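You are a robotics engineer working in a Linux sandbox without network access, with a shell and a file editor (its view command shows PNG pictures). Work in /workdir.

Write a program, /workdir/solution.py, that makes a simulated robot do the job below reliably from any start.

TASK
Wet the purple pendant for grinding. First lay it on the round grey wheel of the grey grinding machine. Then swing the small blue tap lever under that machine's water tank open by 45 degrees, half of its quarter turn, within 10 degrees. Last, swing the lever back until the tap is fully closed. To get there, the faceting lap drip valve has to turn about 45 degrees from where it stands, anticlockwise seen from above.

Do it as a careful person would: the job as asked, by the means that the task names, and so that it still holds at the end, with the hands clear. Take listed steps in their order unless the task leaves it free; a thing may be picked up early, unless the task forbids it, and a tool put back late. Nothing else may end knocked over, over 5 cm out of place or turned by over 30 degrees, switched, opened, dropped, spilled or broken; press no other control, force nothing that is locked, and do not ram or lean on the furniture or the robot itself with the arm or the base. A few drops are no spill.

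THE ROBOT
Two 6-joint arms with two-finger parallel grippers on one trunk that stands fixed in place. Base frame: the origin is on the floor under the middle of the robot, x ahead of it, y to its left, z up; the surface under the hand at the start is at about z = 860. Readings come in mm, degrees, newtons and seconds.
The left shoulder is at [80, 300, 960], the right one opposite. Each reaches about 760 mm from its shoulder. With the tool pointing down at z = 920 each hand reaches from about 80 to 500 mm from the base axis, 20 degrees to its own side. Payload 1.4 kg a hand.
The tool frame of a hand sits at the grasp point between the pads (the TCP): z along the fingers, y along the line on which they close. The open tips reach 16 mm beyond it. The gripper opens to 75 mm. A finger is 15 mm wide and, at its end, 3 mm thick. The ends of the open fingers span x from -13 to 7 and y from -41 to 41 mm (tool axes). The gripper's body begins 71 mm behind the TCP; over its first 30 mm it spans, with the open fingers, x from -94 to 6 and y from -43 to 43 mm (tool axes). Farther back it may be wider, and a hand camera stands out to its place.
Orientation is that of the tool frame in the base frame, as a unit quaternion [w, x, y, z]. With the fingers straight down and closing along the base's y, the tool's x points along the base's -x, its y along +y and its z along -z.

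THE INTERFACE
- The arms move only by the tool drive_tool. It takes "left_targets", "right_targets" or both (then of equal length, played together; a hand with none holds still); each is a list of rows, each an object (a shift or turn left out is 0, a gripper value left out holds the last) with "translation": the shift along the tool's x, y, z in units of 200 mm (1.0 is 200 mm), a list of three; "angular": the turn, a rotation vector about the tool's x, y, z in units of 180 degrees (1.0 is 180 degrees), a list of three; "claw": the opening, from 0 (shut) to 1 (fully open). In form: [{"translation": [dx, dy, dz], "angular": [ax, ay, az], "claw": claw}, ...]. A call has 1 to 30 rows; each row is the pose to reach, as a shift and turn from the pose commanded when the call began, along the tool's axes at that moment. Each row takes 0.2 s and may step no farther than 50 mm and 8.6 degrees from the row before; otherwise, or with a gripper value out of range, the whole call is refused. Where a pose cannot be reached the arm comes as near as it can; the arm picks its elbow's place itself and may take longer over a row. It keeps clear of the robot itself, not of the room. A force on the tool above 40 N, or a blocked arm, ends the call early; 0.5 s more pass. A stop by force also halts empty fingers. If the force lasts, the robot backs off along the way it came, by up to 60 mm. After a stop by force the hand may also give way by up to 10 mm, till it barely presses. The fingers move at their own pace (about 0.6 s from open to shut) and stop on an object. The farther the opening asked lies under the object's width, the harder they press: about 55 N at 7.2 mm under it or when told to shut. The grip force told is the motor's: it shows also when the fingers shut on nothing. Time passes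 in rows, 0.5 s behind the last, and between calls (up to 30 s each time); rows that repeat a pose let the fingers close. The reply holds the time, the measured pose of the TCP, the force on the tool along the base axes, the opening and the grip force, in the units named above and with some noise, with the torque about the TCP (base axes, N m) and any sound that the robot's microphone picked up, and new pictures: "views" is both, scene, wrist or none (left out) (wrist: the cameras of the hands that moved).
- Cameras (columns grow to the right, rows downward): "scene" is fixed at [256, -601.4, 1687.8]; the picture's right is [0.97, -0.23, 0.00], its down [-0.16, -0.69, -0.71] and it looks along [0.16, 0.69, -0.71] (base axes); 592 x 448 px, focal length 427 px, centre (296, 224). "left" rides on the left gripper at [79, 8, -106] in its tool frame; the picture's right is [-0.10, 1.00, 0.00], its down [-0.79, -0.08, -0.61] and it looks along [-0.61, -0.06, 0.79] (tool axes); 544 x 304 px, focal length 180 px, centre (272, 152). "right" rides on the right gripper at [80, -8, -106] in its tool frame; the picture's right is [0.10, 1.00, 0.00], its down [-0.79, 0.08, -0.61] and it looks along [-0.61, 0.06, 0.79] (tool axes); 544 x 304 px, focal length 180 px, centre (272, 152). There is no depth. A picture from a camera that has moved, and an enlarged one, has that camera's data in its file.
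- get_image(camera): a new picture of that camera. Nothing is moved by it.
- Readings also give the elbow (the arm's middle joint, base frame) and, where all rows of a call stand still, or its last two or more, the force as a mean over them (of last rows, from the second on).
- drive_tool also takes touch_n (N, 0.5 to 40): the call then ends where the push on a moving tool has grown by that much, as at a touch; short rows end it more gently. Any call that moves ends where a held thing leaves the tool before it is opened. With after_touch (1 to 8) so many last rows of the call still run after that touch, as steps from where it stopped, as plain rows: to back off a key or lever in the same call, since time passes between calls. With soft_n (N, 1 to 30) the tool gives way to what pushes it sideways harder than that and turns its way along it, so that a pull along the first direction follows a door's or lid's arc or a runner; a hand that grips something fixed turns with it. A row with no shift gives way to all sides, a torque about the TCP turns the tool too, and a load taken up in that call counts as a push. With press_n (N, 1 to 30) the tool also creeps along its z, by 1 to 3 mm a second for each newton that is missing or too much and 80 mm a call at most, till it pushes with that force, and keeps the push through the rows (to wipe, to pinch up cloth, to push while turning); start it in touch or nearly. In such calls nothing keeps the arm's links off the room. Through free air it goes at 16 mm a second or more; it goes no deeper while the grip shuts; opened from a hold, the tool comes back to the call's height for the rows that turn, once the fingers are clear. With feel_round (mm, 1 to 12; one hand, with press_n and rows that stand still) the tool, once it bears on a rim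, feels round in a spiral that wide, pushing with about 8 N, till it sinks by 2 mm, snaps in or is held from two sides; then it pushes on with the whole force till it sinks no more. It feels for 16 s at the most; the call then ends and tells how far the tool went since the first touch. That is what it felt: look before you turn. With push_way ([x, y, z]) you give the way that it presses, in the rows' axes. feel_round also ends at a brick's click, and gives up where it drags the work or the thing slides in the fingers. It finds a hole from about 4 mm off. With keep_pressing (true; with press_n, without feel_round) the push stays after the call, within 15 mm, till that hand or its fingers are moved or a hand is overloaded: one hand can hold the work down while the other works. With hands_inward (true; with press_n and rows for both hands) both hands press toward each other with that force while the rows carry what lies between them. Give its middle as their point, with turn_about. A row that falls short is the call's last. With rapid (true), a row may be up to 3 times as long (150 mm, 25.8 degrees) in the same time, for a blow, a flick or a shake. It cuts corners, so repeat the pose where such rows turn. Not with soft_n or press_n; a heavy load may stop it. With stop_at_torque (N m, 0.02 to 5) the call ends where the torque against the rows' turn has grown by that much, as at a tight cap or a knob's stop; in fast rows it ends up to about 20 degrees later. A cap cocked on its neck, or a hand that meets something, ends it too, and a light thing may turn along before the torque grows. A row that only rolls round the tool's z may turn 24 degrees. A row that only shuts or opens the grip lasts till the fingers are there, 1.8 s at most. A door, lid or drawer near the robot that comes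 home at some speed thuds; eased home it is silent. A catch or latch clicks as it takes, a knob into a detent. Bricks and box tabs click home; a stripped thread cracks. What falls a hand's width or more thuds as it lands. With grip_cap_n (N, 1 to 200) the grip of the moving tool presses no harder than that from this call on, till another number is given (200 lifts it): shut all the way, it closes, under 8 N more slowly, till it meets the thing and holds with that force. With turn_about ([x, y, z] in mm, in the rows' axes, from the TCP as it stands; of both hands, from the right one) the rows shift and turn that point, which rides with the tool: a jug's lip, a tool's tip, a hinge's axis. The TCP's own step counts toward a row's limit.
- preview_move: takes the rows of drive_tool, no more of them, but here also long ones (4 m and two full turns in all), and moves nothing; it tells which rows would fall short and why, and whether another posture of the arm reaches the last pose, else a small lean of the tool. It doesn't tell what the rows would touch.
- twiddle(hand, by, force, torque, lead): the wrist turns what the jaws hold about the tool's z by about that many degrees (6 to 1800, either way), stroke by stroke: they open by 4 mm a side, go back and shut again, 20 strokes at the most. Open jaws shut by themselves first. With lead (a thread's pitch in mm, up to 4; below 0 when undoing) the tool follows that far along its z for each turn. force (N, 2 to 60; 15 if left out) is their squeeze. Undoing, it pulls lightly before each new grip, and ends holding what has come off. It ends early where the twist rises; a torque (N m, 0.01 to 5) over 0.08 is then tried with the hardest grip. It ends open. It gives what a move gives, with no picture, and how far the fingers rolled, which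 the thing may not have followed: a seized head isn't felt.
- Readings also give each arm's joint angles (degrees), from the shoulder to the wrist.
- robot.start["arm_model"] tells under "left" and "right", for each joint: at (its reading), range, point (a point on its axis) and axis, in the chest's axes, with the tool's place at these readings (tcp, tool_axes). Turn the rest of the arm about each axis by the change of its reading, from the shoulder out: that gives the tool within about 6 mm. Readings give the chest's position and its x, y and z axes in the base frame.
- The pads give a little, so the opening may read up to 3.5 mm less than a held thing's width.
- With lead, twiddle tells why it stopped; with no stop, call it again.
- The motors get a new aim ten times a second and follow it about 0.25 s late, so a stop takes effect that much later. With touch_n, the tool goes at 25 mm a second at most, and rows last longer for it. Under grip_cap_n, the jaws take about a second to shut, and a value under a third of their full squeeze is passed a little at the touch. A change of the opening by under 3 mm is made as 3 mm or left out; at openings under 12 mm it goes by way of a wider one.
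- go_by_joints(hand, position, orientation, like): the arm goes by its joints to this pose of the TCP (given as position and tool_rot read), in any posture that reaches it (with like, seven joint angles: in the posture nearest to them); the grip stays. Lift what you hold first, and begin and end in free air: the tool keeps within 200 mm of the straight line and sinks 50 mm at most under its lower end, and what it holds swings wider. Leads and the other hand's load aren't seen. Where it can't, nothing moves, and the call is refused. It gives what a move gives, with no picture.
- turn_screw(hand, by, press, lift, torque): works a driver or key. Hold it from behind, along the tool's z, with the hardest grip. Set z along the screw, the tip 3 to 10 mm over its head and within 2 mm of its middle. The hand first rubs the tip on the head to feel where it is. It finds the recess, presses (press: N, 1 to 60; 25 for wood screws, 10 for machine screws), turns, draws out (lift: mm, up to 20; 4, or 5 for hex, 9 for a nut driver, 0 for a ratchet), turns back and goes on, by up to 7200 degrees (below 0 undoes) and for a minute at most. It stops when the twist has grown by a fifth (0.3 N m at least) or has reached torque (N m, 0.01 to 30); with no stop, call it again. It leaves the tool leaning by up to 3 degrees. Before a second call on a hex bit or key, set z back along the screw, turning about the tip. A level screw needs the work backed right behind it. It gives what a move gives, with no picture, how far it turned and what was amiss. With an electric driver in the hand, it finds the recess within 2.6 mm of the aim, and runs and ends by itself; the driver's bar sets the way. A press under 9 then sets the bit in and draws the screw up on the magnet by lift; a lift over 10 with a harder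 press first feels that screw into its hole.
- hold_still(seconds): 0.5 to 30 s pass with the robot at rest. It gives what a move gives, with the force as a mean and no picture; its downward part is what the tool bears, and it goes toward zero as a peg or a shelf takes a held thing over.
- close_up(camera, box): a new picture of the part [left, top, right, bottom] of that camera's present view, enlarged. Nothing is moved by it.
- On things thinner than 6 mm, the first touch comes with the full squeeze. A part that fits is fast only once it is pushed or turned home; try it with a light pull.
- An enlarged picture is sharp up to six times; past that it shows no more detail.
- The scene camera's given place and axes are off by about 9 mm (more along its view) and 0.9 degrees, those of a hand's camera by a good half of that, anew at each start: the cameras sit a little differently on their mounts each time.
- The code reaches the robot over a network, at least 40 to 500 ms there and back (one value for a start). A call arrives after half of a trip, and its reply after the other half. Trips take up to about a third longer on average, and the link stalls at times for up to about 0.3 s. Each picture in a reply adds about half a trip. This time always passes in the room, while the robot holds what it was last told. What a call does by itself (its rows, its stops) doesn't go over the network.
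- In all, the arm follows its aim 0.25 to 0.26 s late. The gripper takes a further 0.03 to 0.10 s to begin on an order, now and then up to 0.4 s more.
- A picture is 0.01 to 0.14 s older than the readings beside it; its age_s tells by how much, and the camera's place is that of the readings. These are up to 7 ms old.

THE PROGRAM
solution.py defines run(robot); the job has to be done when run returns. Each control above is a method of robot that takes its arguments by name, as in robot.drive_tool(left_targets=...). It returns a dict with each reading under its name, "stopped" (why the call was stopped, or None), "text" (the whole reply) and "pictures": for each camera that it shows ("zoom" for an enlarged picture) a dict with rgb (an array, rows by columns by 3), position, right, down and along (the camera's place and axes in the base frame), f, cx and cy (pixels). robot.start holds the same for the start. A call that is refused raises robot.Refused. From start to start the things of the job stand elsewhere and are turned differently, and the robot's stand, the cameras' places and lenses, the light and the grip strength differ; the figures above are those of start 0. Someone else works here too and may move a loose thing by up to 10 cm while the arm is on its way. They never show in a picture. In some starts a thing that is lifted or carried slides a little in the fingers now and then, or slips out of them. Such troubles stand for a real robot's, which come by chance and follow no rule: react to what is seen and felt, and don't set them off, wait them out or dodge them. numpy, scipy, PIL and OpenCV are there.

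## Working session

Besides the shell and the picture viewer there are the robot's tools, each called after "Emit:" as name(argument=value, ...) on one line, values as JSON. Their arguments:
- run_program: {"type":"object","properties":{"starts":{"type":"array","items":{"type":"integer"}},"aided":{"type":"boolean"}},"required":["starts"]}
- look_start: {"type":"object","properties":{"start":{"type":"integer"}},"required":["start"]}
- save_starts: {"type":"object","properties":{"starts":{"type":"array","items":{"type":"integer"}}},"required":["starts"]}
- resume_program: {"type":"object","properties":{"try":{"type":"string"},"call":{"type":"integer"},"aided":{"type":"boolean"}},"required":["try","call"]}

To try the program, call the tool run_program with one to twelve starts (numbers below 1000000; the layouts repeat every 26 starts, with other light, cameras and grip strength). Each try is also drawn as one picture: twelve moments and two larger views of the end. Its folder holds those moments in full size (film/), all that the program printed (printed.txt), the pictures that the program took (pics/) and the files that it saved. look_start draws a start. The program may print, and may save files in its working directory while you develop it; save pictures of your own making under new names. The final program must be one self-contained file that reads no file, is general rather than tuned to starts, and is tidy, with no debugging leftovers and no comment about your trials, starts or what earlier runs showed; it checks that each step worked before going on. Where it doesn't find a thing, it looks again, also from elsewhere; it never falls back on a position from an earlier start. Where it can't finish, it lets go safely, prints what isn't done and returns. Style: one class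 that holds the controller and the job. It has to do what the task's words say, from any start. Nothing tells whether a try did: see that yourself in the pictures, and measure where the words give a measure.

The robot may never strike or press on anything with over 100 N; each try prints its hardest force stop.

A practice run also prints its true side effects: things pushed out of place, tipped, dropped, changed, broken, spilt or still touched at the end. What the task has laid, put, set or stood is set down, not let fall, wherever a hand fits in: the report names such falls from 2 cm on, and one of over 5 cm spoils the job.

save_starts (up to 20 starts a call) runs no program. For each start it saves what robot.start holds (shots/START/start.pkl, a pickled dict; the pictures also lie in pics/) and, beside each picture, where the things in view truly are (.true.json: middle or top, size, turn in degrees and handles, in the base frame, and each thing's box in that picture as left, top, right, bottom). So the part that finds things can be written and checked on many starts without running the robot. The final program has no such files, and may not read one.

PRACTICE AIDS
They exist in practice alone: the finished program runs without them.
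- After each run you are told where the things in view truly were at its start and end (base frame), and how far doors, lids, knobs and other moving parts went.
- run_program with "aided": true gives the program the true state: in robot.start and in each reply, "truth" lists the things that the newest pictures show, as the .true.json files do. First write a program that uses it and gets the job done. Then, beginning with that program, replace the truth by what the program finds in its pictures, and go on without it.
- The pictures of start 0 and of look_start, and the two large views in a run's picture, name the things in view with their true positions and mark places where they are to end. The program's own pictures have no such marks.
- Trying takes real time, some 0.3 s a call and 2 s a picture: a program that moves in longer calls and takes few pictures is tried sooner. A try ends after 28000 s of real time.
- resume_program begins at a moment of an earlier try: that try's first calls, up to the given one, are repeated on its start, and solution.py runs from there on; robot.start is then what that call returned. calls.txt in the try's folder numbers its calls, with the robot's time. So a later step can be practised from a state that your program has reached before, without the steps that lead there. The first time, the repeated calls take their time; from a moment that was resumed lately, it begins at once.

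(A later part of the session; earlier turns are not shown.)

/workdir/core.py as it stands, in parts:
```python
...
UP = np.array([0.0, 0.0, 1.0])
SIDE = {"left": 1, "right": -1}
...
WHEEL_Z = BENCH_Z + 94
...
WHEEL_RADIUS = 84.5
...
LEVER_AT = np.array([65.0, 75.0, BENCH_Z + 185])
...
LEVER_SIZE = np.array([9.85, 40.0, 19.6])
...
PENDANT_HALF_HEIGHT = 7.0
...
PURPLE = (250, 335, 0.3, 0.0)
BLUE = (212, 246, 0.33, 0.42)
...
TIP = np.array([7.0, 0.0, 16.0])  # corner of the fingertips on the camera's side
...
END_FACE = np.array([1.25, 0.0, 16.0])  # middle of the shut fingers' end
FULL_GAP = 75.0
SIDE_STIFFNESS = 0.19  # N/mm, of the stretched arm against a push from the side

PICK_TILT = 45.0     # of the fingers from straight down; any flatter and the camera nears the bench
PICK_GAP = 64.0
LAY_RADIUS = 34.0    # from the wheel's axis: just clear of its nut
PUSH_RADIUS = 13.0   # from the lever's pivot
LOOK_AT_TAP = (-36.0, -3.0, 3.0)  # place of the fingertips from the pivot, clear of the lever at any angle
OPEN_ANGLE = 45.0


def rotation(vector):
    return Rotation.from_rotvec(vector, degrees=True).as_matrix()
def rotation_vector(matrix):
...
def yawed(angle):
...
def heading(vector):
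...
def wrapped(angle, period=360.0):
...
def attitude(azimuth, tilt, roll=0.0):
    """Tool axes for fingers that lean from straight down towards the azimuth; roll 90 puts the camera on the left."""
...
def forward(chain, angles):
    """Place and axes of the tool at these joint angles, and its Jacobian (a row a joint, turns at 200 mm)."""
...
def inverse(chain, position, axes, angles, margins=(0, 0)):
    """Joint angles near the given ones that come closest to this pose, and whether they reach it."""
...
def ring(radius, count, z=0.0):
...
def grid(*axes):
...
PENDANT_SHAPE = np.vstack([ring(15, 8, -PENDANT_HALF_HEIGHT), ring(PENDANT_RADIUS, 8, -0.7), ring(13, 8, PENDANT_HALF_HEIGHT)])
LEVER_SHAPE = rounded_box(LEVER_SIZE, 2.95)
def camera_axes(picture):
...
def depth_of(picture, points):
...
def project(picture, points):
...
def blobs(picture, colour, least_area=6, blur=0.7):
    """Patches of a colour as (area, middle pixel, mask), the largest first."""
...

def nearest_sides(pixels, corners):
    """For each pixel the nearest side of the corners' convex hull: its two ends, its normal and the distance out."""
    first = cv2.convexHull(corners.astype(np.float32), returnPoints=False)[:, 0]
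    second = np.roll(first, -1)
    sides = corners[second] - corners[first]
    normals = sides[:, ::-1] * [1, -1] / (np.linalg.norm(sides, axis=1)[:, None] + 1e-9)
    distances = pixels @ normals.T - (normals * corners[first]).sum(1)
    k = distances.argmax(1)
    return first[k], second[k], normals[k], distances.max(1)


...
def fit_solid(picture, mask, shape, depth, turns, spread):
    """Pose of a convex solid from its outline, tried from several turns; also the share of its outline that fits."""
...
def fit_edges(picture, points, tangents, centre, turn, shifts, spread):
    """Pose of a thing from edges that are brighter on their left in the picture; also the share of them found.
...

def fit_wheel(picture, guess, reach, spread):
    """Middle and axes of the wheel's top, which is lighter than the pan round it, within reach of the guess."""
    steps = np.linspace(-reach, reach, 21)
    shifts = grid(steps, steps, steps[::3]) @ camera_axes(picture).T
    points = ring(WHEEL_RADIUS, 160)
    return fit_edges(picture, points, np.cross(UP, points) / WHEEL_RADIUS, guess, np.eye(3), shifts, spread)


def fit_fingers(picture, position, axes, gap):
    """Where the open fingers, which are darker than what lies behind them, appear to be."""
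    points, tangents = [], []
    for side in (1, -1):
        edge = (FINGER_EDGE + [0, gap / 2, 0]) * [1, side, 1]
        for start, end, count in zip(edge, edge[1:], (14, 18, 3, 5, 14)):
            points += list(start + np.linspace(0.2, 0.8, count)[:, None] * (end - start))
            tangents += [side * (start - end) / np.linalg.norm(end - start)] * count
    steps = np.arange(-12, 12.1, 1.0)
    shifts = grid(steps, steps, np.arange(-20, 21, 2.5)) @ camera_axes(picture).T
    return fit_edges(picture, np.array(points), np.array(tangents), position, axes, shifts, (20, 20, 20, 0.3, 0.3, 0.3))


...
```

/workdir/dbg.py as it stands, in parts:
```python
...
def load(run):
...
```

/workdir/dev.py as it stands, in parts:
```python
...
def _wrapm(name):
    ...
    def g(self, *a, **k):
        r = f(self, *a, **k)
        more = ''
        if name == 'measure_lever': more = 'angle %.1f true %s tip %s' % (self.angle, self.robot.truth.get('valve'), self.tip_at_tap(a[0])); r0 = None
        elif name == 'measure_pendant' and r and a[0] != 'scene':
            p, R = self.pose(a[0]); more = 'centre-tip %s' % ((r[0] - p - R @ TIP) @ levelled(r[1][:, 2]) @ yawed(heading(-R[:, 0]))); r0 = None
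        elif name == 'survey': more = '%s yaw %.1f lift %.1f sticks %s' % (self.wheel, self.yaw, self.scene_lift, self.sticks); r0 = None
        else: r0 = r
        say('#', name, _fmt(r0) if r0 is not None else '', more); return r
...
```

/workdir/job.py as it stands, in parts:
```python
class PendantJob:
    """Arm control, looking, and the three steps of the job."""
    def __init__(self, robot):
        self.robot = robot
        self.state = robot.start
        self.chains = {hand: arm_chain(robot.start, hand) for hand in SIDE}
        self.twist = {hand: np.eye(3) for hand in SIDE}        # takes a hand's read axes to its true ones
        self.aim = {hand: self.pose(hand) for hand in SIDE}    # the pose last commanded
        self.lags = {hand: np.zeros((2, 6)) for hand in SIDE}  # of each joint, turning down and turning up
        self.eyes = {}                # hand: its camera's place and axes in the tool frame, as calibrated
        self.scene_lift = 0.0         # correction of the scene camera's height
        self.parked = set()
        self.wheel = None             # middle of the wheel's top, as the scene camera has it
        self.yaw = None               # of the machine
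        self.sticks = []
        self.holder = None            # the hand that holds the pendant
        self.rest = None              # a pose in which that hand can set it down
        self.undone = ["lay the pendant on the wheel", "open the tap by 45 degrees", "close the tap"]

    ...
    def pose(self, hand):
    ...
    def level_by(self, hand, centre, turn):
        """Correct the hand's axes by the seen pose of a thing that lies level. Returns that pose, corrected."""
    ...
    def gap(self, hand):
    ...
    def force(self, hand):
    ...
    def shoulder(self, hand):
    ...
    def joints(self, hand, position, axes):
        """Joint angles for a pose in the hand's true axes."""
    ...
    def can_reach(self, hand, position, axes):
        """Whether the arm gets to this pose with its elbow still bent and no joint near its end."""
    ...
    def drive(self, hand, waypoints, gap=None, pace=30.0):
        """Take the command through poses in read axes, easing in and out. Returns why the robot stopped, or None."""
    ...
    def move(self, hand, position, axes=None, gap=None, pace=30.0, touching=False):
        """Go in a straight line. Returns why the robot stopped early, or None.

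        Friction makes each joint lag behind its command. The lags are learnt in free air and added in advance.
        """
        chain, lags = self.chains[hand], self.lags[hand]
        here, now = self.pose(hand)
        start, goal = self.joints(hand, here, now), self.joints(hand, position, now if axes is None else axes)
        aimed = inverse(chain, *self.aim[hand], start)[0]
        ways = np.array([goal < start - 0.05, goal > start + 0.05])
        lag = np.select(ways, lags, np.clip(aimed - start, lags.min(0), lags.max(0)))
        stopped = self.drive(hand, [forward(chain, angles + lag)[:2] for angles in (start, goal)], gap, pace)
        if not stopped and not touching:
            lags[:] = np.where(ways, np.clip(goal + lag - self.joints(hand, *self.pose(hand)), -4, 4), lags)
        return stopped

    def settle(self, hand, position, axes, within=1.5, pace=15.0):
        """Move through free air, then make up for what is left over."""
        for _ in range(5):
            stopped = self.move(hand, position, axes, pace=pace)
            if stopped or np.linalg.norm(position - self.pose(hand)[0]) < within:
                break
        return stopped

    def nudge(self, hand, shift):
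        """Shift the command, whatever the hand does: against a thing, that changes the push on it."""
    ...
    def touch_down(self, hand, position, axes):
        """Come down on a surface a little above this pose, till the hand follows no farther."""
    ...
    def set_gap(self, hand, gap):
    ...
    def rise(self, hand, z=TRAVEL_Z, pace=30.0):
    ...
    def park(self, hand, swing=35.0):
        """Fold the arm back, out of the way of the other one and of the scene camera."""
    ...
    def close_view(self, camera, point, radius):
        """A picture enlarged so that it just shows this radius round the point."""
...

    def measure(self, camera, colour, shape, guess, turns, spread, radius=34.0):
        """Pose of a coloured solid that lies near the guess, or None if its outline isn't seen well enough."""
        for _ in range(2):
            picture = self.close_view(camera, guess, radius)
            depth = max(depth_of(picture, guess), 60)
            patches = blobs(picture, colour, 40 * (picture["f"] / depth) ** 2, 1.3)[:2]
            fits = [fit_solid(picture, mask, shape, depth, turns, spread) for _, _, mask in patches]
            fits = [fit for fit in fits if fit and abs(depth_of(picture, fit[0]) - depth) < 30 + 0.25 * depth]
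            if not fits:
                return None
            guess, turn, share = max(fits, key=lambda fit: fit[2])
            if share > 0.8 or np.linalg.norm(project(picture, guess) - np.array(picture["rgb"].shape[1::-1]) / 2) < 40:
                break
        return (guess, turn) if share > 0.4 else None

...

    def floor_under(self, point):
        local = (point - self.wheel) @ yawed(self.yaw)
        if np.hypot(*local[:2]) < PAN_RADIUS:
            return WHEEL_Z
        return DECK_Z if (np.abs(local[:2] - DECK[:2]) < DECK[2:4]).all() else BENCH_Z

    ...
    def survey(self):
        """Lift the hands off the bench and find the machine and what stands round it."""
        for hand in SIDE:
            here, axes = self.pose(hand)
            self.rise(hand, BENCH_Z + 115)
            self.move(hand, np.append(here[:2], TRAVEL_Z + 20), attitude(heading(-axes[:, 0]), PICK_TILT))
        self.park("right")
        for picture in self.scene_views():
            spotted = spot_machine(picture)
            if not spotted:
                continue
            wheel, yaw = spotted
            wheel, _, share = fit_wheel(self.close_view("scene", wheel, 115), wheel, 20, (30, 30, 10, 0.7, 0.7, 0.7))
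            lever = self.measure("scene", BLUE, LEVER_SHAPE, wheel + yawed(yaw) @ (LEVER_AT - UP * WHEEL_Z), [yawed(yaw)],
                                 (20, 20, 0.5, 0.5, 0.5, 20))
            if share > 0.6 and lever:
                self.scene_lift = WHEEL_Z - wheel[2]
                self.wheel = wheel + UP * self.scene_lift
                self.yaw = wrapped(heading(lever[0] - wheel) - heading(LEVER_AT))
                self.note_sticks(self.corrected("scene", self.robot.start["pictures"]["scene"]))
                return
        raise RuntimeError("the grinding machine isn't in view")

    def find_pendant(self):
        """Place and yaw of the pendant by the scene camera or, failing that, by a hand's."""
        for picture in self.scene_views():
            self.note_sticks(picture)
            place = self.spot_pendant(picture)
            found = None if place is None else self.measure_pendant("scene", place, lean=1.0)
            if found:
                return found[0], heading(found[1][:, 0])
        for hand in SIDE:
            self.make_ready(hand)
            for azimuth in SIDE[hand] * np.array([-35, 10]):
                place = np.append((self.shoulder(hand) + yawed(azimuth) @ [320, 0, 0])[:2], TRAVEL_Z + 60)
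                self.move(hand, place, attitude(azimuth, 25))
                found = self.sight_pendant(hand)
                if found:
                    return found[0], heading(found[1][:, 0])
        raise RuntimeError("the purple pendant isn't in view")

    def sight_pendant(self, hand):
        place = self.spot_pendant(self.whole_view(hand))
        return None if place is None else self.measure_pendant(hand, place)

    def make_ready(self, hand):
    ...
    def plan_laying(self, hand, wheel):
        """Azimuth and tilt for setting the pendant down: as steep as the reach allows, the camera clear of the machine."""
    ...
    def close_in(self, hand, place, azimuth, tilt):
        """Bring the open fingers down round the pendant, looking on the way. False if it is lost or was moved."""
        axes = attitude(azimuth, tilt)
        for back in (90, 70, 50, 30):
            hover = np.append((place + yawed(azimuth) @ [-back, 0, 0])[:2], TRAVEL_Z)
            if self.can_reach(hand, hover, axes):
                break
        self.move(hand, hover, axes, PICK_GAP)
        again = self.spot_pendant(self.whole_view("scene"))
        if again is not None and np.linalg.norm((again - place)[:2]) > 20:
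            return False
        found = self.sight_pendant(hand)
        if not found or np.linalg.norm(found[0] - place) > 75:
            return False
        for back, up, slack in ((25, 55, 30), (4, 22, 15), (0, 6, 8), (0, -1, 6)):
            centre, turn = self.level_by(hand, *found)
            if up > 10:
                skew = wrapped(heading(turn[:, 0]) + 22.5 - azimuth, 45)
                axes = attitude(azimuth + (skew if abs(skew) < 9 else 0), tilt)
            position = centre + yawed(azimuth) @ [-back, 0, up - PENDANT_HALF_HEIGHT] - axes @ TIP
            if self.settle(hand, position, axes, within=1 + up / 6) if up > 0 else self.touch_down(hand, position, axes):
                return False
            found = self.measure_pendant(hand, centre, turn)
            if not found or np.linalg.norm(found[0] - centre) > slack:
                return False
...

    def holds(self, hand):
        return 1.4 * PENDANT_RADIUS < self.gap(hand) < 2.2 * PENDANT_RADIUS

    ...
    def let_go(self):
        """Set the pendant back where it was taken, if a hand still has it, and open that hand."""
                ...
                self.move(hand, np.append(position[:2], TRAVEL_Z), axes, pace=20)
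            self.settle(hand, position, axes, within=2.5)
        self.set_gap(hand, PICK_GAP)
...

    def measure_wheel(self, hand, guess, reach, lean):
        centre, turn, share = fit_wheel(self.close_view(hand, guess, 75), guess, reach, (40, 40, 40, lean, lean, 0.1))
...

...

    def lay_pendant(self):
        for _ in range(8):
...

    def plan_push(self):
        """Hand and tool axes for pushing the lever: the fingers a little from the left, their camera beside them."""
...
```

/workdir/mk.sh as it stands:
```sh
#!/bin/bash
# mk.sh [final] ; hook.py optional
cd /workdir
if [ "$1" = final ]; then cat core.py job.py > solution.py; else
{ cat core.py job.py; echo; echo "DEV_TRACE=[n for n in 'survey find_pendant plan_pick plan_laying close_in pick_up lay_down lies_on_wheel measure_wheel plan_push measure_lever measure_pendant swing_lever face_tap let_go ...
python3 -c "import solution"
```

```bash
cd /workdir && cat > an4.py <<'EOF'
src=open('/workdir/an3.py').read().split("def evaluate")[0]
exec(src)
data=[(r,M) for r,M in data if '010_' not in r]
def stats(errs):
    errs=np.array(errs); return 'med %.2f rms %.2f p90 %.2f max %.1f'%(np.median(errs),np.sqrt(np.mean(errs**2)),np.percentile(errs,90),errs.max())
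def usable(m): return m['free'] and (np.abs(m['dq'][1:4])>0.25).all()
def ev(lam,gain,prior):
    errs=[]
    for run,M in data:
        l=np.array([-prior,prior]); n=0
        for m in M:
            if m['h']!='left' or not usable(m): continue
            dq=m['dq']; J=m['J']; ways=np.array([dq<-0.25,dq>0.25])
            e=J@(m['lag']-np.select(ways,l,m['lag'])); n+=1
            if n>2: errs.append(np.linalg.norm(e[:3]))
            l+=ways*np.linalg.solve(J.T@J+lam**2*np.eye(6),J.T@e)*gain
    return stats(errs)
def kf(pf,ps,qf,qs,r,prior,load=0,show=False):
    errs=[]
    for run,M in data:
        x=np.concatenate([prior,np.zeros(6)]); P=np.diag([pf**2]*6+[ps**2]*6); n=0
        for m in M:
            if m['h']!='left': continue
            big=min(np.abs(m['dq']).max()/30,1)
            P=P+np.diag([qf**2]*6+[qs**2]*6)*big
            if not usable(m): continue
            dq=m['dq']; J=m['J']; mv=np.abs(dq)>0.25
            H=np.hstack([J*np.sign(dq)*mv,J*mv])
            e=J@(m['lag']*mv)-H@x; n+=1
            if n>2: errs.append(np.linalg.norm(e[:3]))
            if show and np.linalg.norm(e[:3])>6: print(run,n,e[:3],dq,m['q'])
            K=P@H.T@np.linalg.inv(H@P@H.T+r*r*np.eye(6)); x=x+K@e; P=P-K@H@P
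    return stats(errs)
pr=np.array([.15,.7,.35,.3,.2,.2])
print('old',ev(0.01,1,pr*0))
for lam in (2,4,6):
    for g in (1,.6,.4): print(lam,g,ev(lam,g,pr*0),'|',ev(lam,g,pr))
for qf,qs,r in itertools.product((0.03,0.1),(0.05,0.1,0.2),(1.5,3)):
    print(qf,qs,r,kf(.5,.2,qf,qs,r,pr*0),'|',kf(.2,.15,qf,qs,r,pr))
kf(.2,.15,.1,.1,2,pr,show=True)
EOF
python3 an4.py
```

```text
old med 2.31 rms 4.70 p90 6.79 max 24.8
2 1 med 2.21 rms 3.60 p90 5.69 max 12.4 | med 2.19 rms 3.54 p90 5.52 max 12.4
2 0.6 med 1.99 rms 3.32 p90 5.16 max 11.6 | med 1.98 rms 3.14 p90 4.99 max 11.2
2 0.4 med 2.31 rms 3.40 p90 5.42 max 12.4 | med 1.88 rms 3.02 p90 4.77 max 10.9
4 1 med 2.19 rms 3.45 p90 5.24 max 11.0 | med 2.06 rms 3.32 p90 5.09 max 11.0
4 0.6 med 2.19 rms 3.37 p90 5.27 max 12.1 | med 1.85 rms 3.03 p90 4.68 max 11.0
4 0.4 med 2.43 rms 3.55 p90 5.62 max 13.0 | med 1.89 rms 2.95 p90 4.67 max 10.7
6 1 med 2.17 rms 3.44 p90 5.18 max 11.2 | med 1.94 rms 3.21 p90 4.84 max 10.7
6 0.6 med 2.35 rms 3.49 p90 5.62 max 12.5 | med 1.86 rms 2.98 p90 4.73 max 10.7
6 0.4 med 2.58 rms 3.73 p90 5.90 max 13.5 | med 1.95 rms 2.92 p90 4.86 max 10.3
0.03 0.05 1.5 med 1.81 rms 3.08 p90 5.25 max 10.9 | med 1.83 rms 3.02 p90 5.02 max 10.6
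0.03 0.05 3 med 1.92 rms 3.10 p90 5.19 max 11.4 | med 1.88 rms 2.93 p90 4.85 max 10.4
0.03 0.1 1.5 med 1.82 rms 3.17 p90 5.40 max 10.2 | med 1.78 rms 3.08 p90 5.14 max 9.9
0.03 0.1 3 med 1.93 rms 3.15 p90 5.30 max 10.9 | med 1.80 rms 2.95 p90 4.81 max 9.9
0.03 0.2 1.5 med 1.88 rms 3.39 p90 5.99 max 10.9 | med 1.85 rms 3.25 p90 5.68 max 9.4
0.03 0.2 3 med 1.95 rms 3.28 p90 5.60 max 11.0 | med 1.81 rms 3.02 p90 4.88 max 9.4
0.1 0.05 1.5 med 1.94 rms 3.18 p90 5.09 max 12.6 | med 1.92 rms 3.16 p90 4.93 max 12.5
0.1 0.05 3 med 1.93 rms 3.10 p90 5.19 max 12.1 | med 1.92 rms 3.01 p90 4.85 max 11.6
0.1 0.1 1.5 med 1.87 rms 3.20 p90 4.96 max 11.8 | med 1.85 rms 3.17 p90 4.79 max 11.7
0.1 0.1 3 med 1.95 rms 3.13 p90 4.96 max 11.6 | med 1.88 rms 3.01 p90 4.78 max 11.1
0.1 0.2 1.5 med 1.88 rms 3.34 p90 5.49 max 11.0 | med 1.88 rms 3.28 p90 5.20 max 10.8
0.1 0.2 3 med 1.80 rms 3.22 p90 5.44 max 11.0 | med 1.77 rms 3.05 p90 4.85 max 10.4
runs/011_start6 30 [-0.9 -0.7 -6.7] [  3.  -37.3  37.3  -1.3   2.9   1.2] [ 20.1  -8.3 125.5 -11.9  97.3 -88.5]
runs/012_start10 7 [ 1.4 -6.2  6.5] [-2.6  5.   1.4 -6.  -1.4 -2.7] [ 68.5  45.8  66.7  34.5 122.5  42. ]
runs/012_start10 16 [ 0.2 -0.1 -7.4] [ 0.1 -0.8 -3.7  2.6  0.1 -0. ] [27.7 52.5 35.  42.8 97.8  9.7]
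runs/012_start10 17 [-4.2  3.6 -8.4] [ 0.3  1.4  3.3 -3.7  0.5  0.4] [28.  53.9 38.3 39.1 98.3 10.1]
runs/012_start10 19 [ 0.9 -0.5 -6.7] [ 0.1 -0.6  2.3 -1.6 -0.2  0. ] [27.8 52.  41.  39.9 97.8  9.8]
runs/012_start10 20 [-1.7  0.9  6.5] [  0.1   7.  -22.   14.9  -0.   -0.1] [27.8 59.1 18.7 55.  97.5  9.9]
runs/012_start10 41 [-1.3 -0.4 -6. ] [  8.3 -35.2  40.2  -5.8   8.8   2.9] [ 33.4   1.4 116.5 -10.1 104.5 -82. ]
runs/012_start18 13 [ -4.1   1.2 -10.7] [-0.   1.6  4.1 -3.9  0.1 -0. ] [16.7 55.8 36.6 36.7 91.9 -1.6]
runs/012_start18 14 [-0.8 -0.2  7.1] [-0.  -2.6  4.6 -1.4 -0.3 -0.1] [16.7 52.9 41.3 35.5 91.6 -1.7]
runs/013_start10 5 [ 0.2 -0.1  9.4] [ 0.  -3.4  8.9 -3.   0.1 -0. ] [24.5 44.3 41.3 46.  89.9 -0.2]
runs/013_start10 8 [-1.9  1.5 -7.9] [  1.  -36.   41.   -6.3   0.3   0.2] [25.4  9.6 83.9 36.2 90.2 -0.1]
```

```bash
cd /workdir && python3 - <<'EOF'
c=open('core.py').read(); j=open('job.py').read()
def sub(s,a,b,new):
    i=s.index(a); k=s.index(b,i) if b else len(s)
    return s[:i]+new+s[k:]
c=c.replace("SIDE_STIFFNESS = 0.19  # N/mm, of the stretched arm against a push from the side\n",
"SIDE_STIFFNESS = 0.19  # N/mm, of the stretched arm against a push from the side\nUSUAL_LAGS = np.array([0.15, 0.7, 0.35, 0.3, 0.2, 0.2])  # of the joints behind their commands, by friction\n")
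c=c.replace("OPEN_ANGLE = 45.0\n",'OPEN_ANGLE = 45.0\n\nLAY, OPEN, CLOSE = "lay the pendant on the wheel", "open the tap by 45 degrees", "close the tap"\n')
c=sub(c,"def fit_wheel(","def fit_fingers(",'''def fit_wheel(picture, guess, reach, spread):
    """Middle and axes of the wheel's top, which is lighter than the pan round it, within reach of the guess."""
    steps = np.linspace(-reach, reach, 21)
    shifts = grid(steps, steps, steps[1::3]) @ camera_axes(picture).T
    points = ring(WHEEL_RADIUS, 160)
    tangents = np.cross(UP, points) / WHEEL_RADIUS
    turns = [rotation(np.multiply(picture["right"], lean * spread[3])) for lean in (0, -0.6, 0.6)]
    return max((fit_edges(picture, points, tangents, guess, turn, shifts, spread) for turn in turns),
               key=lambda fit: fit[2])


''')
j=j.replace("self.lags = {hand: np.zeros((2, 6)) for hand in SIDE}  # of each joint, turning down and turning up",
"self.lags = {hand: np.outer([-1, 1], USUAL_LAGS) for hand in SIDE}  # turning down and turning up\n        self.shift = {hand: np.zeros(3) for hand in SIDE}      # from the scene camera's places to a hand's")
j=j.replace('self.undone = ["lay the pendant on the wheel", "open the tap by 45 degrees", "close the tap"]','self.undone = [LAY, OPEN, CLOSE]')
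j=sub(j,"        aimed = inverse(chain","    def settle(",'''        ways = np.array([goal < start - 0.05, goal > start + 0.05])
        lag = np.select(ways, lags, lags.mean(0))
        stopped = self.drive(hand, [forward(chain, angles + lag)[:2] for angles in (start, goal)], gap, pace)
        if not stopped and not touching:
            jacobian = np.radians(forward(chain, goal)[2])
            weight = jacobian @ jacobian.T
            more = np.linalg.solve(weight + 9 * np.eye(6), weight @ (goal - self.joints(hand, *self.pose(hand))))
            lags[:] = np.clip(lags + 0.6 * ways * more, -3, 3)
        return stopped

''')
j=j.replace("for _ in range(5):\n            stopped = self.move(hand, position, axes, pace=pace)","for _ in range(4):\n            stopped = self.move(hand, position, axes, pace=pace)")
j=j.replace("def settle(self, hand, position, axes, within=1.5, pace=15.0):","def settle(self, hand, position, axes, within, pace=15.0):")
j=sub(j,"    def measure(self","    def floor_under(",'''    def measure(self, camera, colour, shape, guess, turns, spread, slack, radius=34.0):
        """Pose of a coloured solid within the slack of the guess, or None if its outline isn't seen well enough."""
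        centre = guess
        for _ in range(2):
            picture = self.close_view(camera, centre, radius)
            depth = max(depth_of(picture, centre), 60)
            masks = solid_masks(picture, colour, picture["f"] / depth)
            fits = [fit_solid(picture, mask, shape, depth, turns, spread) for mask in masks]
            fits = [fit for fit in fits if fit and np.linalg.norm(fit[0] - guess) < slack]
            if not fits:
                return None
            centre, turn, share = max(fits, key=lambda fit: fit[2])
            off_middle = project(picture, centre) - np.array(picture["rgb"].shape[1::-1]) / 2
            if share > 0.8 or np.linalg.norm(off_middle) < 40:
                break
        return (centre, turn) if share > 0.4 else None

    def measure_pendant(self, camera, guess, slack, turn=None, lean=6.0):
        turns = [yawed(yaw) for yaw in (0, 15, 30)] if turn is None else [turn]
        spread = (30, 30, 5 if camera == "scene" else 30, lean, lean, 30)
        return self.measure(camera, PURPLE, PENDANT_SHAPE, guess, turns, spread, slack)

''')
c=c.replace("def nearest_sides(",'''def solid_masks(picture, colour, scale):
    """Masks that may show a solid of this colour, at so many pixels a mm: whole, or cut in pieces by the fingers."""
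    patches = blobs(picture, colour, 4 * scale ** 2, 1.3)[:4]
    masks = [mask for area, _, mask in patches[:2] if area > 40 * scale ** 2]
    pieces = [mask for _, middle, mask in patches if np.linalg.norm(middle - patches[0][1]) < 30 * scale]
    return masks + [np.any(pieces, axis=0)] if masks and len(pieces) > 1 else masks


def nearest_sides(''')
j=j.replace("(20, 20, 0.5, 0.5, 0.5, 20))\n","(20, 20, 0.5, 0.5, 0.5, 20), 60)\n")
j=j.replace('self.measure_pendant("scene", place, lean=1.0)','self.measure_pendant("scene", place, 60, lean=1.0)')
j=j.replace("self.measure_pendant(hand, place)","self.measure_pendant(hand, place, 80)")
j=sub(j,"        for back, up, slack in ((25, 55, 30)","    def holds(",'''        for back, up, slack in ((25, 55, 30), (4, 22, 15), (0, 7, 8), (0, -1, 6)):
            centre, turn = self.level_by(hand, *found)
            if up > 10:
                skew = wrapped(heading(turn[:, 0]) + 22.5 - azimuth, 45)
                axes = attitude(azimuth + (skew if abs(skew) < 9 else 0), tilt)
            position = centre + yawed(azimuth) @ [-back, 0, up - PENDANT_HALF_HEIGHT] - axes @ TIP
            if self.settle(hand, position, axes, 3 + up / 6) if up > 0 else self.touch_down(hand, position, axes):
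                return False
            found = self.measure_pendant(hand, centre, slack, turn)
            if not found:
                return False
        self.shift[hand] = found[0] - place
        return True

''')
j=sub(j,"    def measure_wheel(","    def lay_pendant(",'''    def measure_wheel(self, hand, reach, lean):
        """Middle of the wheel's top by the hand's camera, or None."""
        guess = self.wheel + self.shift[hand]
        picture = self.close_view(hand, guess, 70 + reach / 3)
        centre, turn, share = fit_wheel(picture, guess, reach, (40, 40, 40, lean, lean, 0.1))
        if share < 0.6:
            return None
        self.shift[hand] = self.level_by(hand, centre, turn)[0] - self.wheel
        return self.wheel + self.shift[hand]

    def before_wheel(self, azimuth, back=170.0, up=110.0):
        return self.wheel + yawed(azimuth) @ [-back, 0, up]

    def lay_down(self):
        """Carry the pendant to the wheel and set it down there. False if it slipped or doesn't lie on the wheel."""
        hand = self.holder
        azimuth, tilt = self.plan_laying(hand, self.wheel)
        if self.rise(hand, pace=20):
            return False
        for back, up, reach in ((170, 110, 36), (150, 135, 54), (200, 150, 45)):
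            if self.move(hand, self.before_wheel(azimuth, back, up), attitude(azimuth, tilt), pace=20):
                return False
            wheel = self.measure_wheel(hand, reach, 5.0)
            if wheel is not None:
                break
        else:
            raise RuntimeError("the hand's camera doesn't show the wheel clearly")
        azimuth, tilt = self.plan_laying(hand, wheel) or (azimuth, tilt)
        if not self.lower(hand, azimuth, attitude(azimuth, tilt)):
            return False
        self.holder = None
        self.set_gap(hand, self.gap(hand) + 16)
        self.move(hand, self.pose(hand)[0] + UP * 45, pace=15)
        self.move(hand, self.before_wheel(azimuth), gap=FULL_GAP, pace=20)
        return self.lies_on_wheel(hand)

    def lower(self, hand, azimuth, axes):
        """Bring the pendant, as it now sits in the fingers, down to the wheel without a push that would spin it."""
        centre, turn = TIP + attitude(0, PICK_TILT).T @ UP * PENDANT_HALF_HEIGHT, attitude(-22.5, PICK_TILT).T
        for up in (28, 9, 0.5):
            position, now = self.pose(hand)
            found = self.measure_pendant(hand, position + now @ centre, 25, now @ turn, 20.0)
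            if found:
                centre, turn = now.T @ (found[0] - position), now.T @ found[1]
            lowest = min((np.vstack([centre + PENDANT_SHAPE @ turn.T, TIP]) - centre) @ axes[2])
            position = self.shift[hand] + self.before_wheel(azimuth, LAY_RADIUS, up - lowest) - axes @ centre
            if up > 1:
                stopped = self.settle(hand, position, axes, 4 + up / 6)
            else:
                stopped = self.move(hand, position, axes, pace=5, touching=True)
            if stopped or not self.holds(hand):
                return False
            if up > 20:
                self.measure_wheel(hand, 12, 2.0)
        return True

    def lies_on_wheel(self, hand):
        self.measure_wheel(hand, 24, 3.0)
        found = self.sight_pendant(hand)
        if not found:
            return False
        offset = found[0] - self.wheel - self.shift[hand]
        return np.hypot(*offset[:2]) < WHEEL_RADIUS - 15 and abs(offset[2] - PENDANT_HALF_HEIGHT) < 6

''')
j=j.replace("self.settle(hand, position, axes, within=2.5)","self.settle(hand, position, axes, 3.0)")
j=sub(j,"    def plan_push(",None,'''    def plan_push(self, pivot):
        """Hand and tool axes for pushing the lever: the fingers a little from the left, their camera beside them."""
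        for tilt in range(70, 89, 3):
            for hand in SIDE:
                for swing in (-12, -16, -20):
                    axes = attitude(self.yaw + swing, tilt, 90)
                    farthest = pivot + self.shift[hand] + yawed(self.yaw) @ [25, -10, 10] - axes @ TIP
                    if self.can_reach(hand, farthest, axes):
                        return hand, axes
        raise RuntimeError("no hand reaches the tap lever")

    def measure_lever(self, hand, slack, lean=0.7):
        """Update the lever's pivot and angle from the hand's camera. Returns its axes, or None if it isn't seen."""
        turns = [self.tap_axes @ yawed(self.angle + more) for more in (0, -15, 15)]
        for radius in (32.0, 70.0):
            found = self.measure(hand, BLUE, LEVER_SHAPE, self.pivot, turns, (40, 40, 40, lean, lean, 30), slack, radius)
            if found:
                self.pivot = found[0]
                self.angle = wrapped(heading(self.tap_axes.T @ found[1][:, 0]), 180)
                return found[1]
        return None

    def tip_at_tap(self, hand, point=TIP):
        """Where a point of the hand is, in the frame of the closed lever."""
        position, axes = self.pose(hand)
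        return self.tap_axes.T @ (position + axes @ point - self.pivot)

    def tip_to(self, hand, local, within, point=TIP, pace=15.0):
        """Take a point of the hand to a place given in the frame of the closed lever."""
        position = self.pivot + self.tap_axes @ local - self.push_axes @ point
        return self.settle(hand, position, self.push_axes, within, pace)

    def look_at_lever(self, hand, local, slack, lean=0.7):
        """Measure the lever from this place or, failing that, from others a little farther back. Returns its axes."""
        for aside in ((0, 0, 0), (-12, -15, 8), (-25, 12, -6)):
            stopped = self.tip_to(hand, np.add(local, aside), -local[0] / 8, pace=25)
            turn = None if stopped else self.measure_lever(hand, slack, lean)
            if turn is not None:
                return turn
        raise RuntimeError("the hand's camera doesn't show the tap lever")

    def face_tap(self, hand):
        """Bring the shut fingers in front of the lever and take its present angle as closed."""
        self.tap_axes, self.angle = yawed(self.yaw), 0.0
        self.move(hand, self.pivot + self.tap_axes @ [-210, 25, 30], self.push_axes, 0.0)
        for local, slack in (((-105, 0, 15), 80), ((-55, -3, 5), 35), (LOOK_AT_TAP, 20), (LOOK_AT_TAP, 15)):
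            turn = self.look_at_lever(hand, local, slack, 4.0)
            self.pivot, self.tap_axes = self.level_by(hand, self.pivot, turn)
            self.angle = 0.0

    def hold_on_lever(self, opening):
        """How the hand bears on the lever at its present angle: the hand's point, its place, the way to push.

        To open, the fingers' corner pushes the far end's face. To close, their flat end takes the near end's corner.
        """
        if opening:
            return TIP, yawed(self.angle) @ [-LEVER_SIZE[0] / 2 - 1, -PUSH_RADIUS, 0], self.angle - 8
        return END_FACE, yawed(self.angle) @ [-2, 17, 0] + [-4, 0, 0], 0.3 * self.angle - 5

    def approach_lever(self, hand, opening):
        """Bring the fingers to just before the end that is to be pushed. False if that went wrong."""
        point, place, _ = self.hold_on_lever(opening)
        if self.tip_to(hand, (LOOK_AT_TAP[0] + 2, place[1], 0), 5.0, point):
            return False
        for short in (11, 3.5):
            place = self.hold_on_lever(opening)[1] - [short, 0, 0]
            if self.tip_to(hand, place, 2.2 + short / 6, point) or self.measure_lever(hand, 12) is None:
                return False
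        return True

    def push_lever(self, hand, goal, opening):
        """Push the lever towards the goal in short steps that the camera checks. True if it came up against its stop.

        The arm is stiff only along its length, so the fingers would skid off a slanting face. The command
        therefore leads them sideways, in step with the force.
        """
        radial = heading(self.tap_axes.T @ (self.pivot - self.shoulder(hand)))
        frame = self.tap_axes @ yawed(radial)
        slack, idle = self.aim[hand][0] - self.pose(hand)[0], self.force(hand) @ frame[:, 0]
        lead, push, stalls = np.zeros(3), 0.0, 0
        for _ in range(45):
            left = goal - self.angle if opening else self.angle - goal
            point, place, way = self.hold_on_lever(opening)
            miss = yawed(-radial) @ (place - self.tip_at_tap(hand, point))
            skid = (yawed(radial - self.angle * opening) @ miss)[1]
            if stalls > 1 or (goal > 0 and left < 1.5) or abs(skid) > 8 or np.linalg.norm(self.force(hand)) > 36:
                break
            push = max(idle - self.force(hand) @ frame[:, 0], 0.8 * push)
            slant = np.radians(np.clip(way - radial + 5 * skid, -10, 45))
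            step = np.clip([0, min(push * np.tan(slant) / SIDE_STIFFNESS, 45), 0] + 0.7 * miss - lead, -8, 8)
            step[0] = np.clip(0.09 * left, 0.8 if goal > 0 else 1.5, 2.0)
            angle = self.angle
            if self.nudge(hand, frame @ step):
                return False
            lead = (self.aim[hand][0] - self.pose(hand)[0] - slack) @ frame
            if self.measure_lever(hand, 7) is None:
                break
            stalls = stalls + 1 if not opening and angle - 0.7 < self.angle < 5 and push > 3 else 0
        self.nudge(hand, -frame @ (lead * [0.6, 1, 1]))
        return stalls > 1

    def swing_lever(self, hand, goal):
        """One go at the lever, and a clear look at it afterwards. True if it came up against its stop."""
        opening = goal > max(self.angle, 0)
        at_stop = self.approach_lever(hand, opening) and self.push_lever(hand, goal, opening)
        away = self.shoulder(hand) - self.pivot
        self.move(hand, self.pose(hand)[0] + 12 * yawed(heading(away))[:, 0], pace=8, touching=True)
        self.tip_to(hand, (LOOK_AT_TAP[0], self.tip_at_tap(hand)[1], 3), 7.0)
        self.look_at_lever(hand, LOOK_AT_TAP, 20)
        return at_stop

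    def open_tap(self, hand):
        for _ in range(5):
            self.swing_lever(hand, OPEN_ANGLE)
            if abs(self.angle - OPEN_ANGLE) < 6:
                self.state = self.robot.hold_still(seconds=2.0)
                return True
        return False

    def close_tap(self, hand):
        """The tap is closed once the lever has been felt at its stop and is seen where it stood at first."""
        stops = 0
        for _ in range(5):
            stops += self.swing_lever(hand, 0.0)
            if self.angle < 1 + 1.5 * stops:
                return True
        return False

    def work_tap(self):
        """Open the tap and close it. It is closed again even where it couldn't be opened far enough."""
        pivot = self.wheel + yawed(self.yaw) @ (LEVER_AT - UP * WHEEL_Z)
        hand, self.push_axes = self.plan_push(pivot)
        self.pivot = pivot + self.shift[hand]
        self.make_ready(hand)
        try:
            self.face_tap(hand)
            if self.open_tap(hand):
                self.undone.remove(OPEN)
            if self.close_tap(hand):
                self.undone.remove(CLOSE)
        finally:
            self.move(hand, self.pose(hand)[0] + yawed(self.yaw) @ [-150, 20, 20], touching=True)
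            self.park(hand, 0.0)
        if self.undone:
            raise RuntimeError("the tap lever didn't come to where it should")

    # The job

    def run(self):
        try:
            self.survey()
            for _ in range(2):
                self.lay_pendant()
                self.undone.remove(LAY)
                self.work_tap()
                self.undone = [LAY, OPEN, CLOSE]
                if np.linalg.norm((self.find_pendant()[0] - self.wheel)[:2]) < WHEEL_RADIUS - 10:
                    return
            raise RuntimeError("the pendant doesn't stay on the wheel")
        except (RuntimeError, self.robot.Refused) as trouble:
            print(f"Stopped: {trouble}. Not done: {'; '.join(self.undone)}.")
            self.let_go()


def run(robot):
    PendantJob(robot).run()
''')
open('core.py','w').write(c); open('job.py','w').write(j)
m=open('mk.sh').read().replace("swing_lever face_tap let_go","swing_lever face_tap approach_lever lower")
open('mk.sh','w').write(m)
d=open('dev.py').read().replace("if name == 'measure_lever': more = 'angle","if name == 'measure_lever': more = ('' if r is not None else 'NOT SEEN ') + 'angle")
open('dev.py','w').write(d)
EOF
./mk.sh
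cat > t10.py <<'EOF'
exec(open('/workdir/dbg.py').read())
import re,time
for run in sorted(glob.glob('runs/012_*')):
    L=load(run); txt=open(run+'/dev.txt').read()
    w=np.array(re.search(r'# survey  \[(.*?)\]',txt)[1].split(),float)
    m=list(re.finditer(r'fit_wheel pic (\d+) (.*)',txt))[1]
    for reach in (36,45,54):
        t=time.time(); c,R,s=fit_wheel(L[int(m[1])]['pic'],w,reach,(40,40,40,5,5,.1)); print(run,reach,c,rotation_vector(R),'%.2f %.2fs'%(s,time.time()-t), m[2][:22])
for run,ks in (('runs/012_start18',(64,65)),('runs/012_start23',(51,52)),('runs/012_start15',(52,53))):
    L=load(run); txt=open(run+'/dev.txt').read()
    m=re.search(r'fit_solid pic %d \(\[(.*?)\], R\[(.*?)\]'%ks[0],txt); c=np.array(m[1].split(),float); R=Rotation.from_euler('xyz',np.array(m[2].split(),float),degrees=True).as_matrix()
    for k in ks:
        p=L[k]['pic']; d=depth_of(p,c)
        for mask in solid_masks(p,BLUE,p['f']/d):
            f=fit_solid(p,mask,LEVER_SHAPE,d,[R@yawed(a) for a in (0,-15,15)],(40,40,40,.7,.7,30))
            if f: print(run,k,f[0]-c,rotation_vector(f[1]),'%.2f'%f[2],[t['now'] for t in L[k]['truth'] if 'valve' in t['name']])
EOF
python3 t10.py
```

```text
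runs/012_start1 36 [598.5 552.3 958.3] [ 1.5 -0.3  0. ] 0.76 0.21s ([568.9 524.9 973.2], 
runs/012_start1 45 [598.5 552.3 958.3] [ 1.5 -0.3  0. ] 0.76 0.19s ([568.9 524.9 973.2], 
runs/012_start1 54 [598.5 552.3 958.3] [ 1.5 -0.3  0. ] 0.76 0.19s ([568.9 524.9 973.2], 
runs/012_start10 36 [660.1  17.7 956.4] [ 0.9 -0.3 -0. ] 0.99 0.13s ([660.1  17.7 956.4], 
runs/012_start10 45 [660.1  17.7 956.4] [ 0.9 -0.3 -0. ] 0.99 0.12s ([660.1  17.7 956.4], 
runs/012_start10 54 [660.1  17.7 956.4] [ 0.9 -0.3 -0. ] 0.99 0.12s ([660.1  17.7 956.4], 
runs/012_start12 36 [666.6 481.6 967. ] [2.  0.4 0. ] 0.73 0.11s ([666.6 481.6 967. ], 
runs/012_start12 45 [662.7 481.3 970.3] [ 2.9 -0.6 -0.3] 0.52 0.11s ([666.6 481.6 967. ], 
runs/012_start12 54 [666.6 481.6 967. ] [2.  0.4 0. ] 0.73 0.11s ([666.6 481.6 967. ], 
runs/012_start15 36 [657.4 104.2 959.2] [-1.1 -0.2 -0. ] 0.83 0.10s ([657.4 104.2 959.2], 
runs/012_start15 45 [657.4 104.2 959.2] [-1.1 -0.2 -0. ] 0.83 0.17s ([657.4 104.2 959.2], 
runs/012_start15 54 [657.4 104.2 959.2] [-1.1 -0.2  0. ] 0.83 0.17s ([657.4 104.2 959.2], 
runs/012_start18 36 [711.5 107.5 954.7] [ 0.1 -0.4  0.3] 0.86 0.17s ([711.5 107.5 954.7], 
runs/012_start18 45 [711.5 107.5 954.7] [ 0.1 -0.4  0. ] 0.85 0.11s ([711.5 107.5 954.7], 
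runs/012_start18 54 [711.5 107.5 954.7] [ 0.1 -0.4  0. ] 0.85 0.15s ([711.5 107.5 954.7], 
runs/012_start23 36 [664.3 117.9 946.6] [-1.3 -0.5 -0. ] 0.84 0.18s ([664.3 117.9 946.6], 
runs/012_start23 45 [664.3 117.9 946.6] [-1.3 -0.5 -0. ] 0.84 0.12s ([664.3 117.9 946.6], 
runs/012_start23 54 [664.3 117.9 946.6] [-1.3 -0.5 -0. ] 0.84 0.12s ([664.3 117.9 946.6], 
runs/012_start18 64 [ 0. -0. -0.] [-0.1 -0.1  5.2] 0.61 [5.8]
runs/012_start18 65 [ 60.9 -68.5 -23.6] [-1.2  0.1 -4. ] 0.44 [0.7]
runs/012_start18 65 [-0.3 -0.7  0.2] [-0.1 -0.3  0.1] 0.61 [0.7]
runs/012_start23 51 [-0.  0.  0.] [ 0.2  0.  13.7] 0.62 [12.4]
runs/012_start23 52 [ 78.7 -88.  -34.2] [ -0.4   0.3 -14.3] 0.21 [5.7]
runs/012_start23 52 [-0.9 -3.5  0.3] [ 0.2 -0.   7.2] 0.60 [5.7]
runs/012_start15 52 [-0. -0. -0.] [ 0.2 -0.1  2.3] 0.59 [2.4]
runs/012_start15 53 [ 75.9 -73.9 -29.6] [ 0.3 -0.2  1. ] 0.49 [-0.0]
runs/012_start15 53 [-1.3 -0.9  0.4] [ 0.5 -0.5 -2.3] 0.22 [-0.0]
runs/012_start15 53 [-0.4 -1.4  0.2] [ 0.  -0.4 -0.9] 0.58 [-0.0]
```

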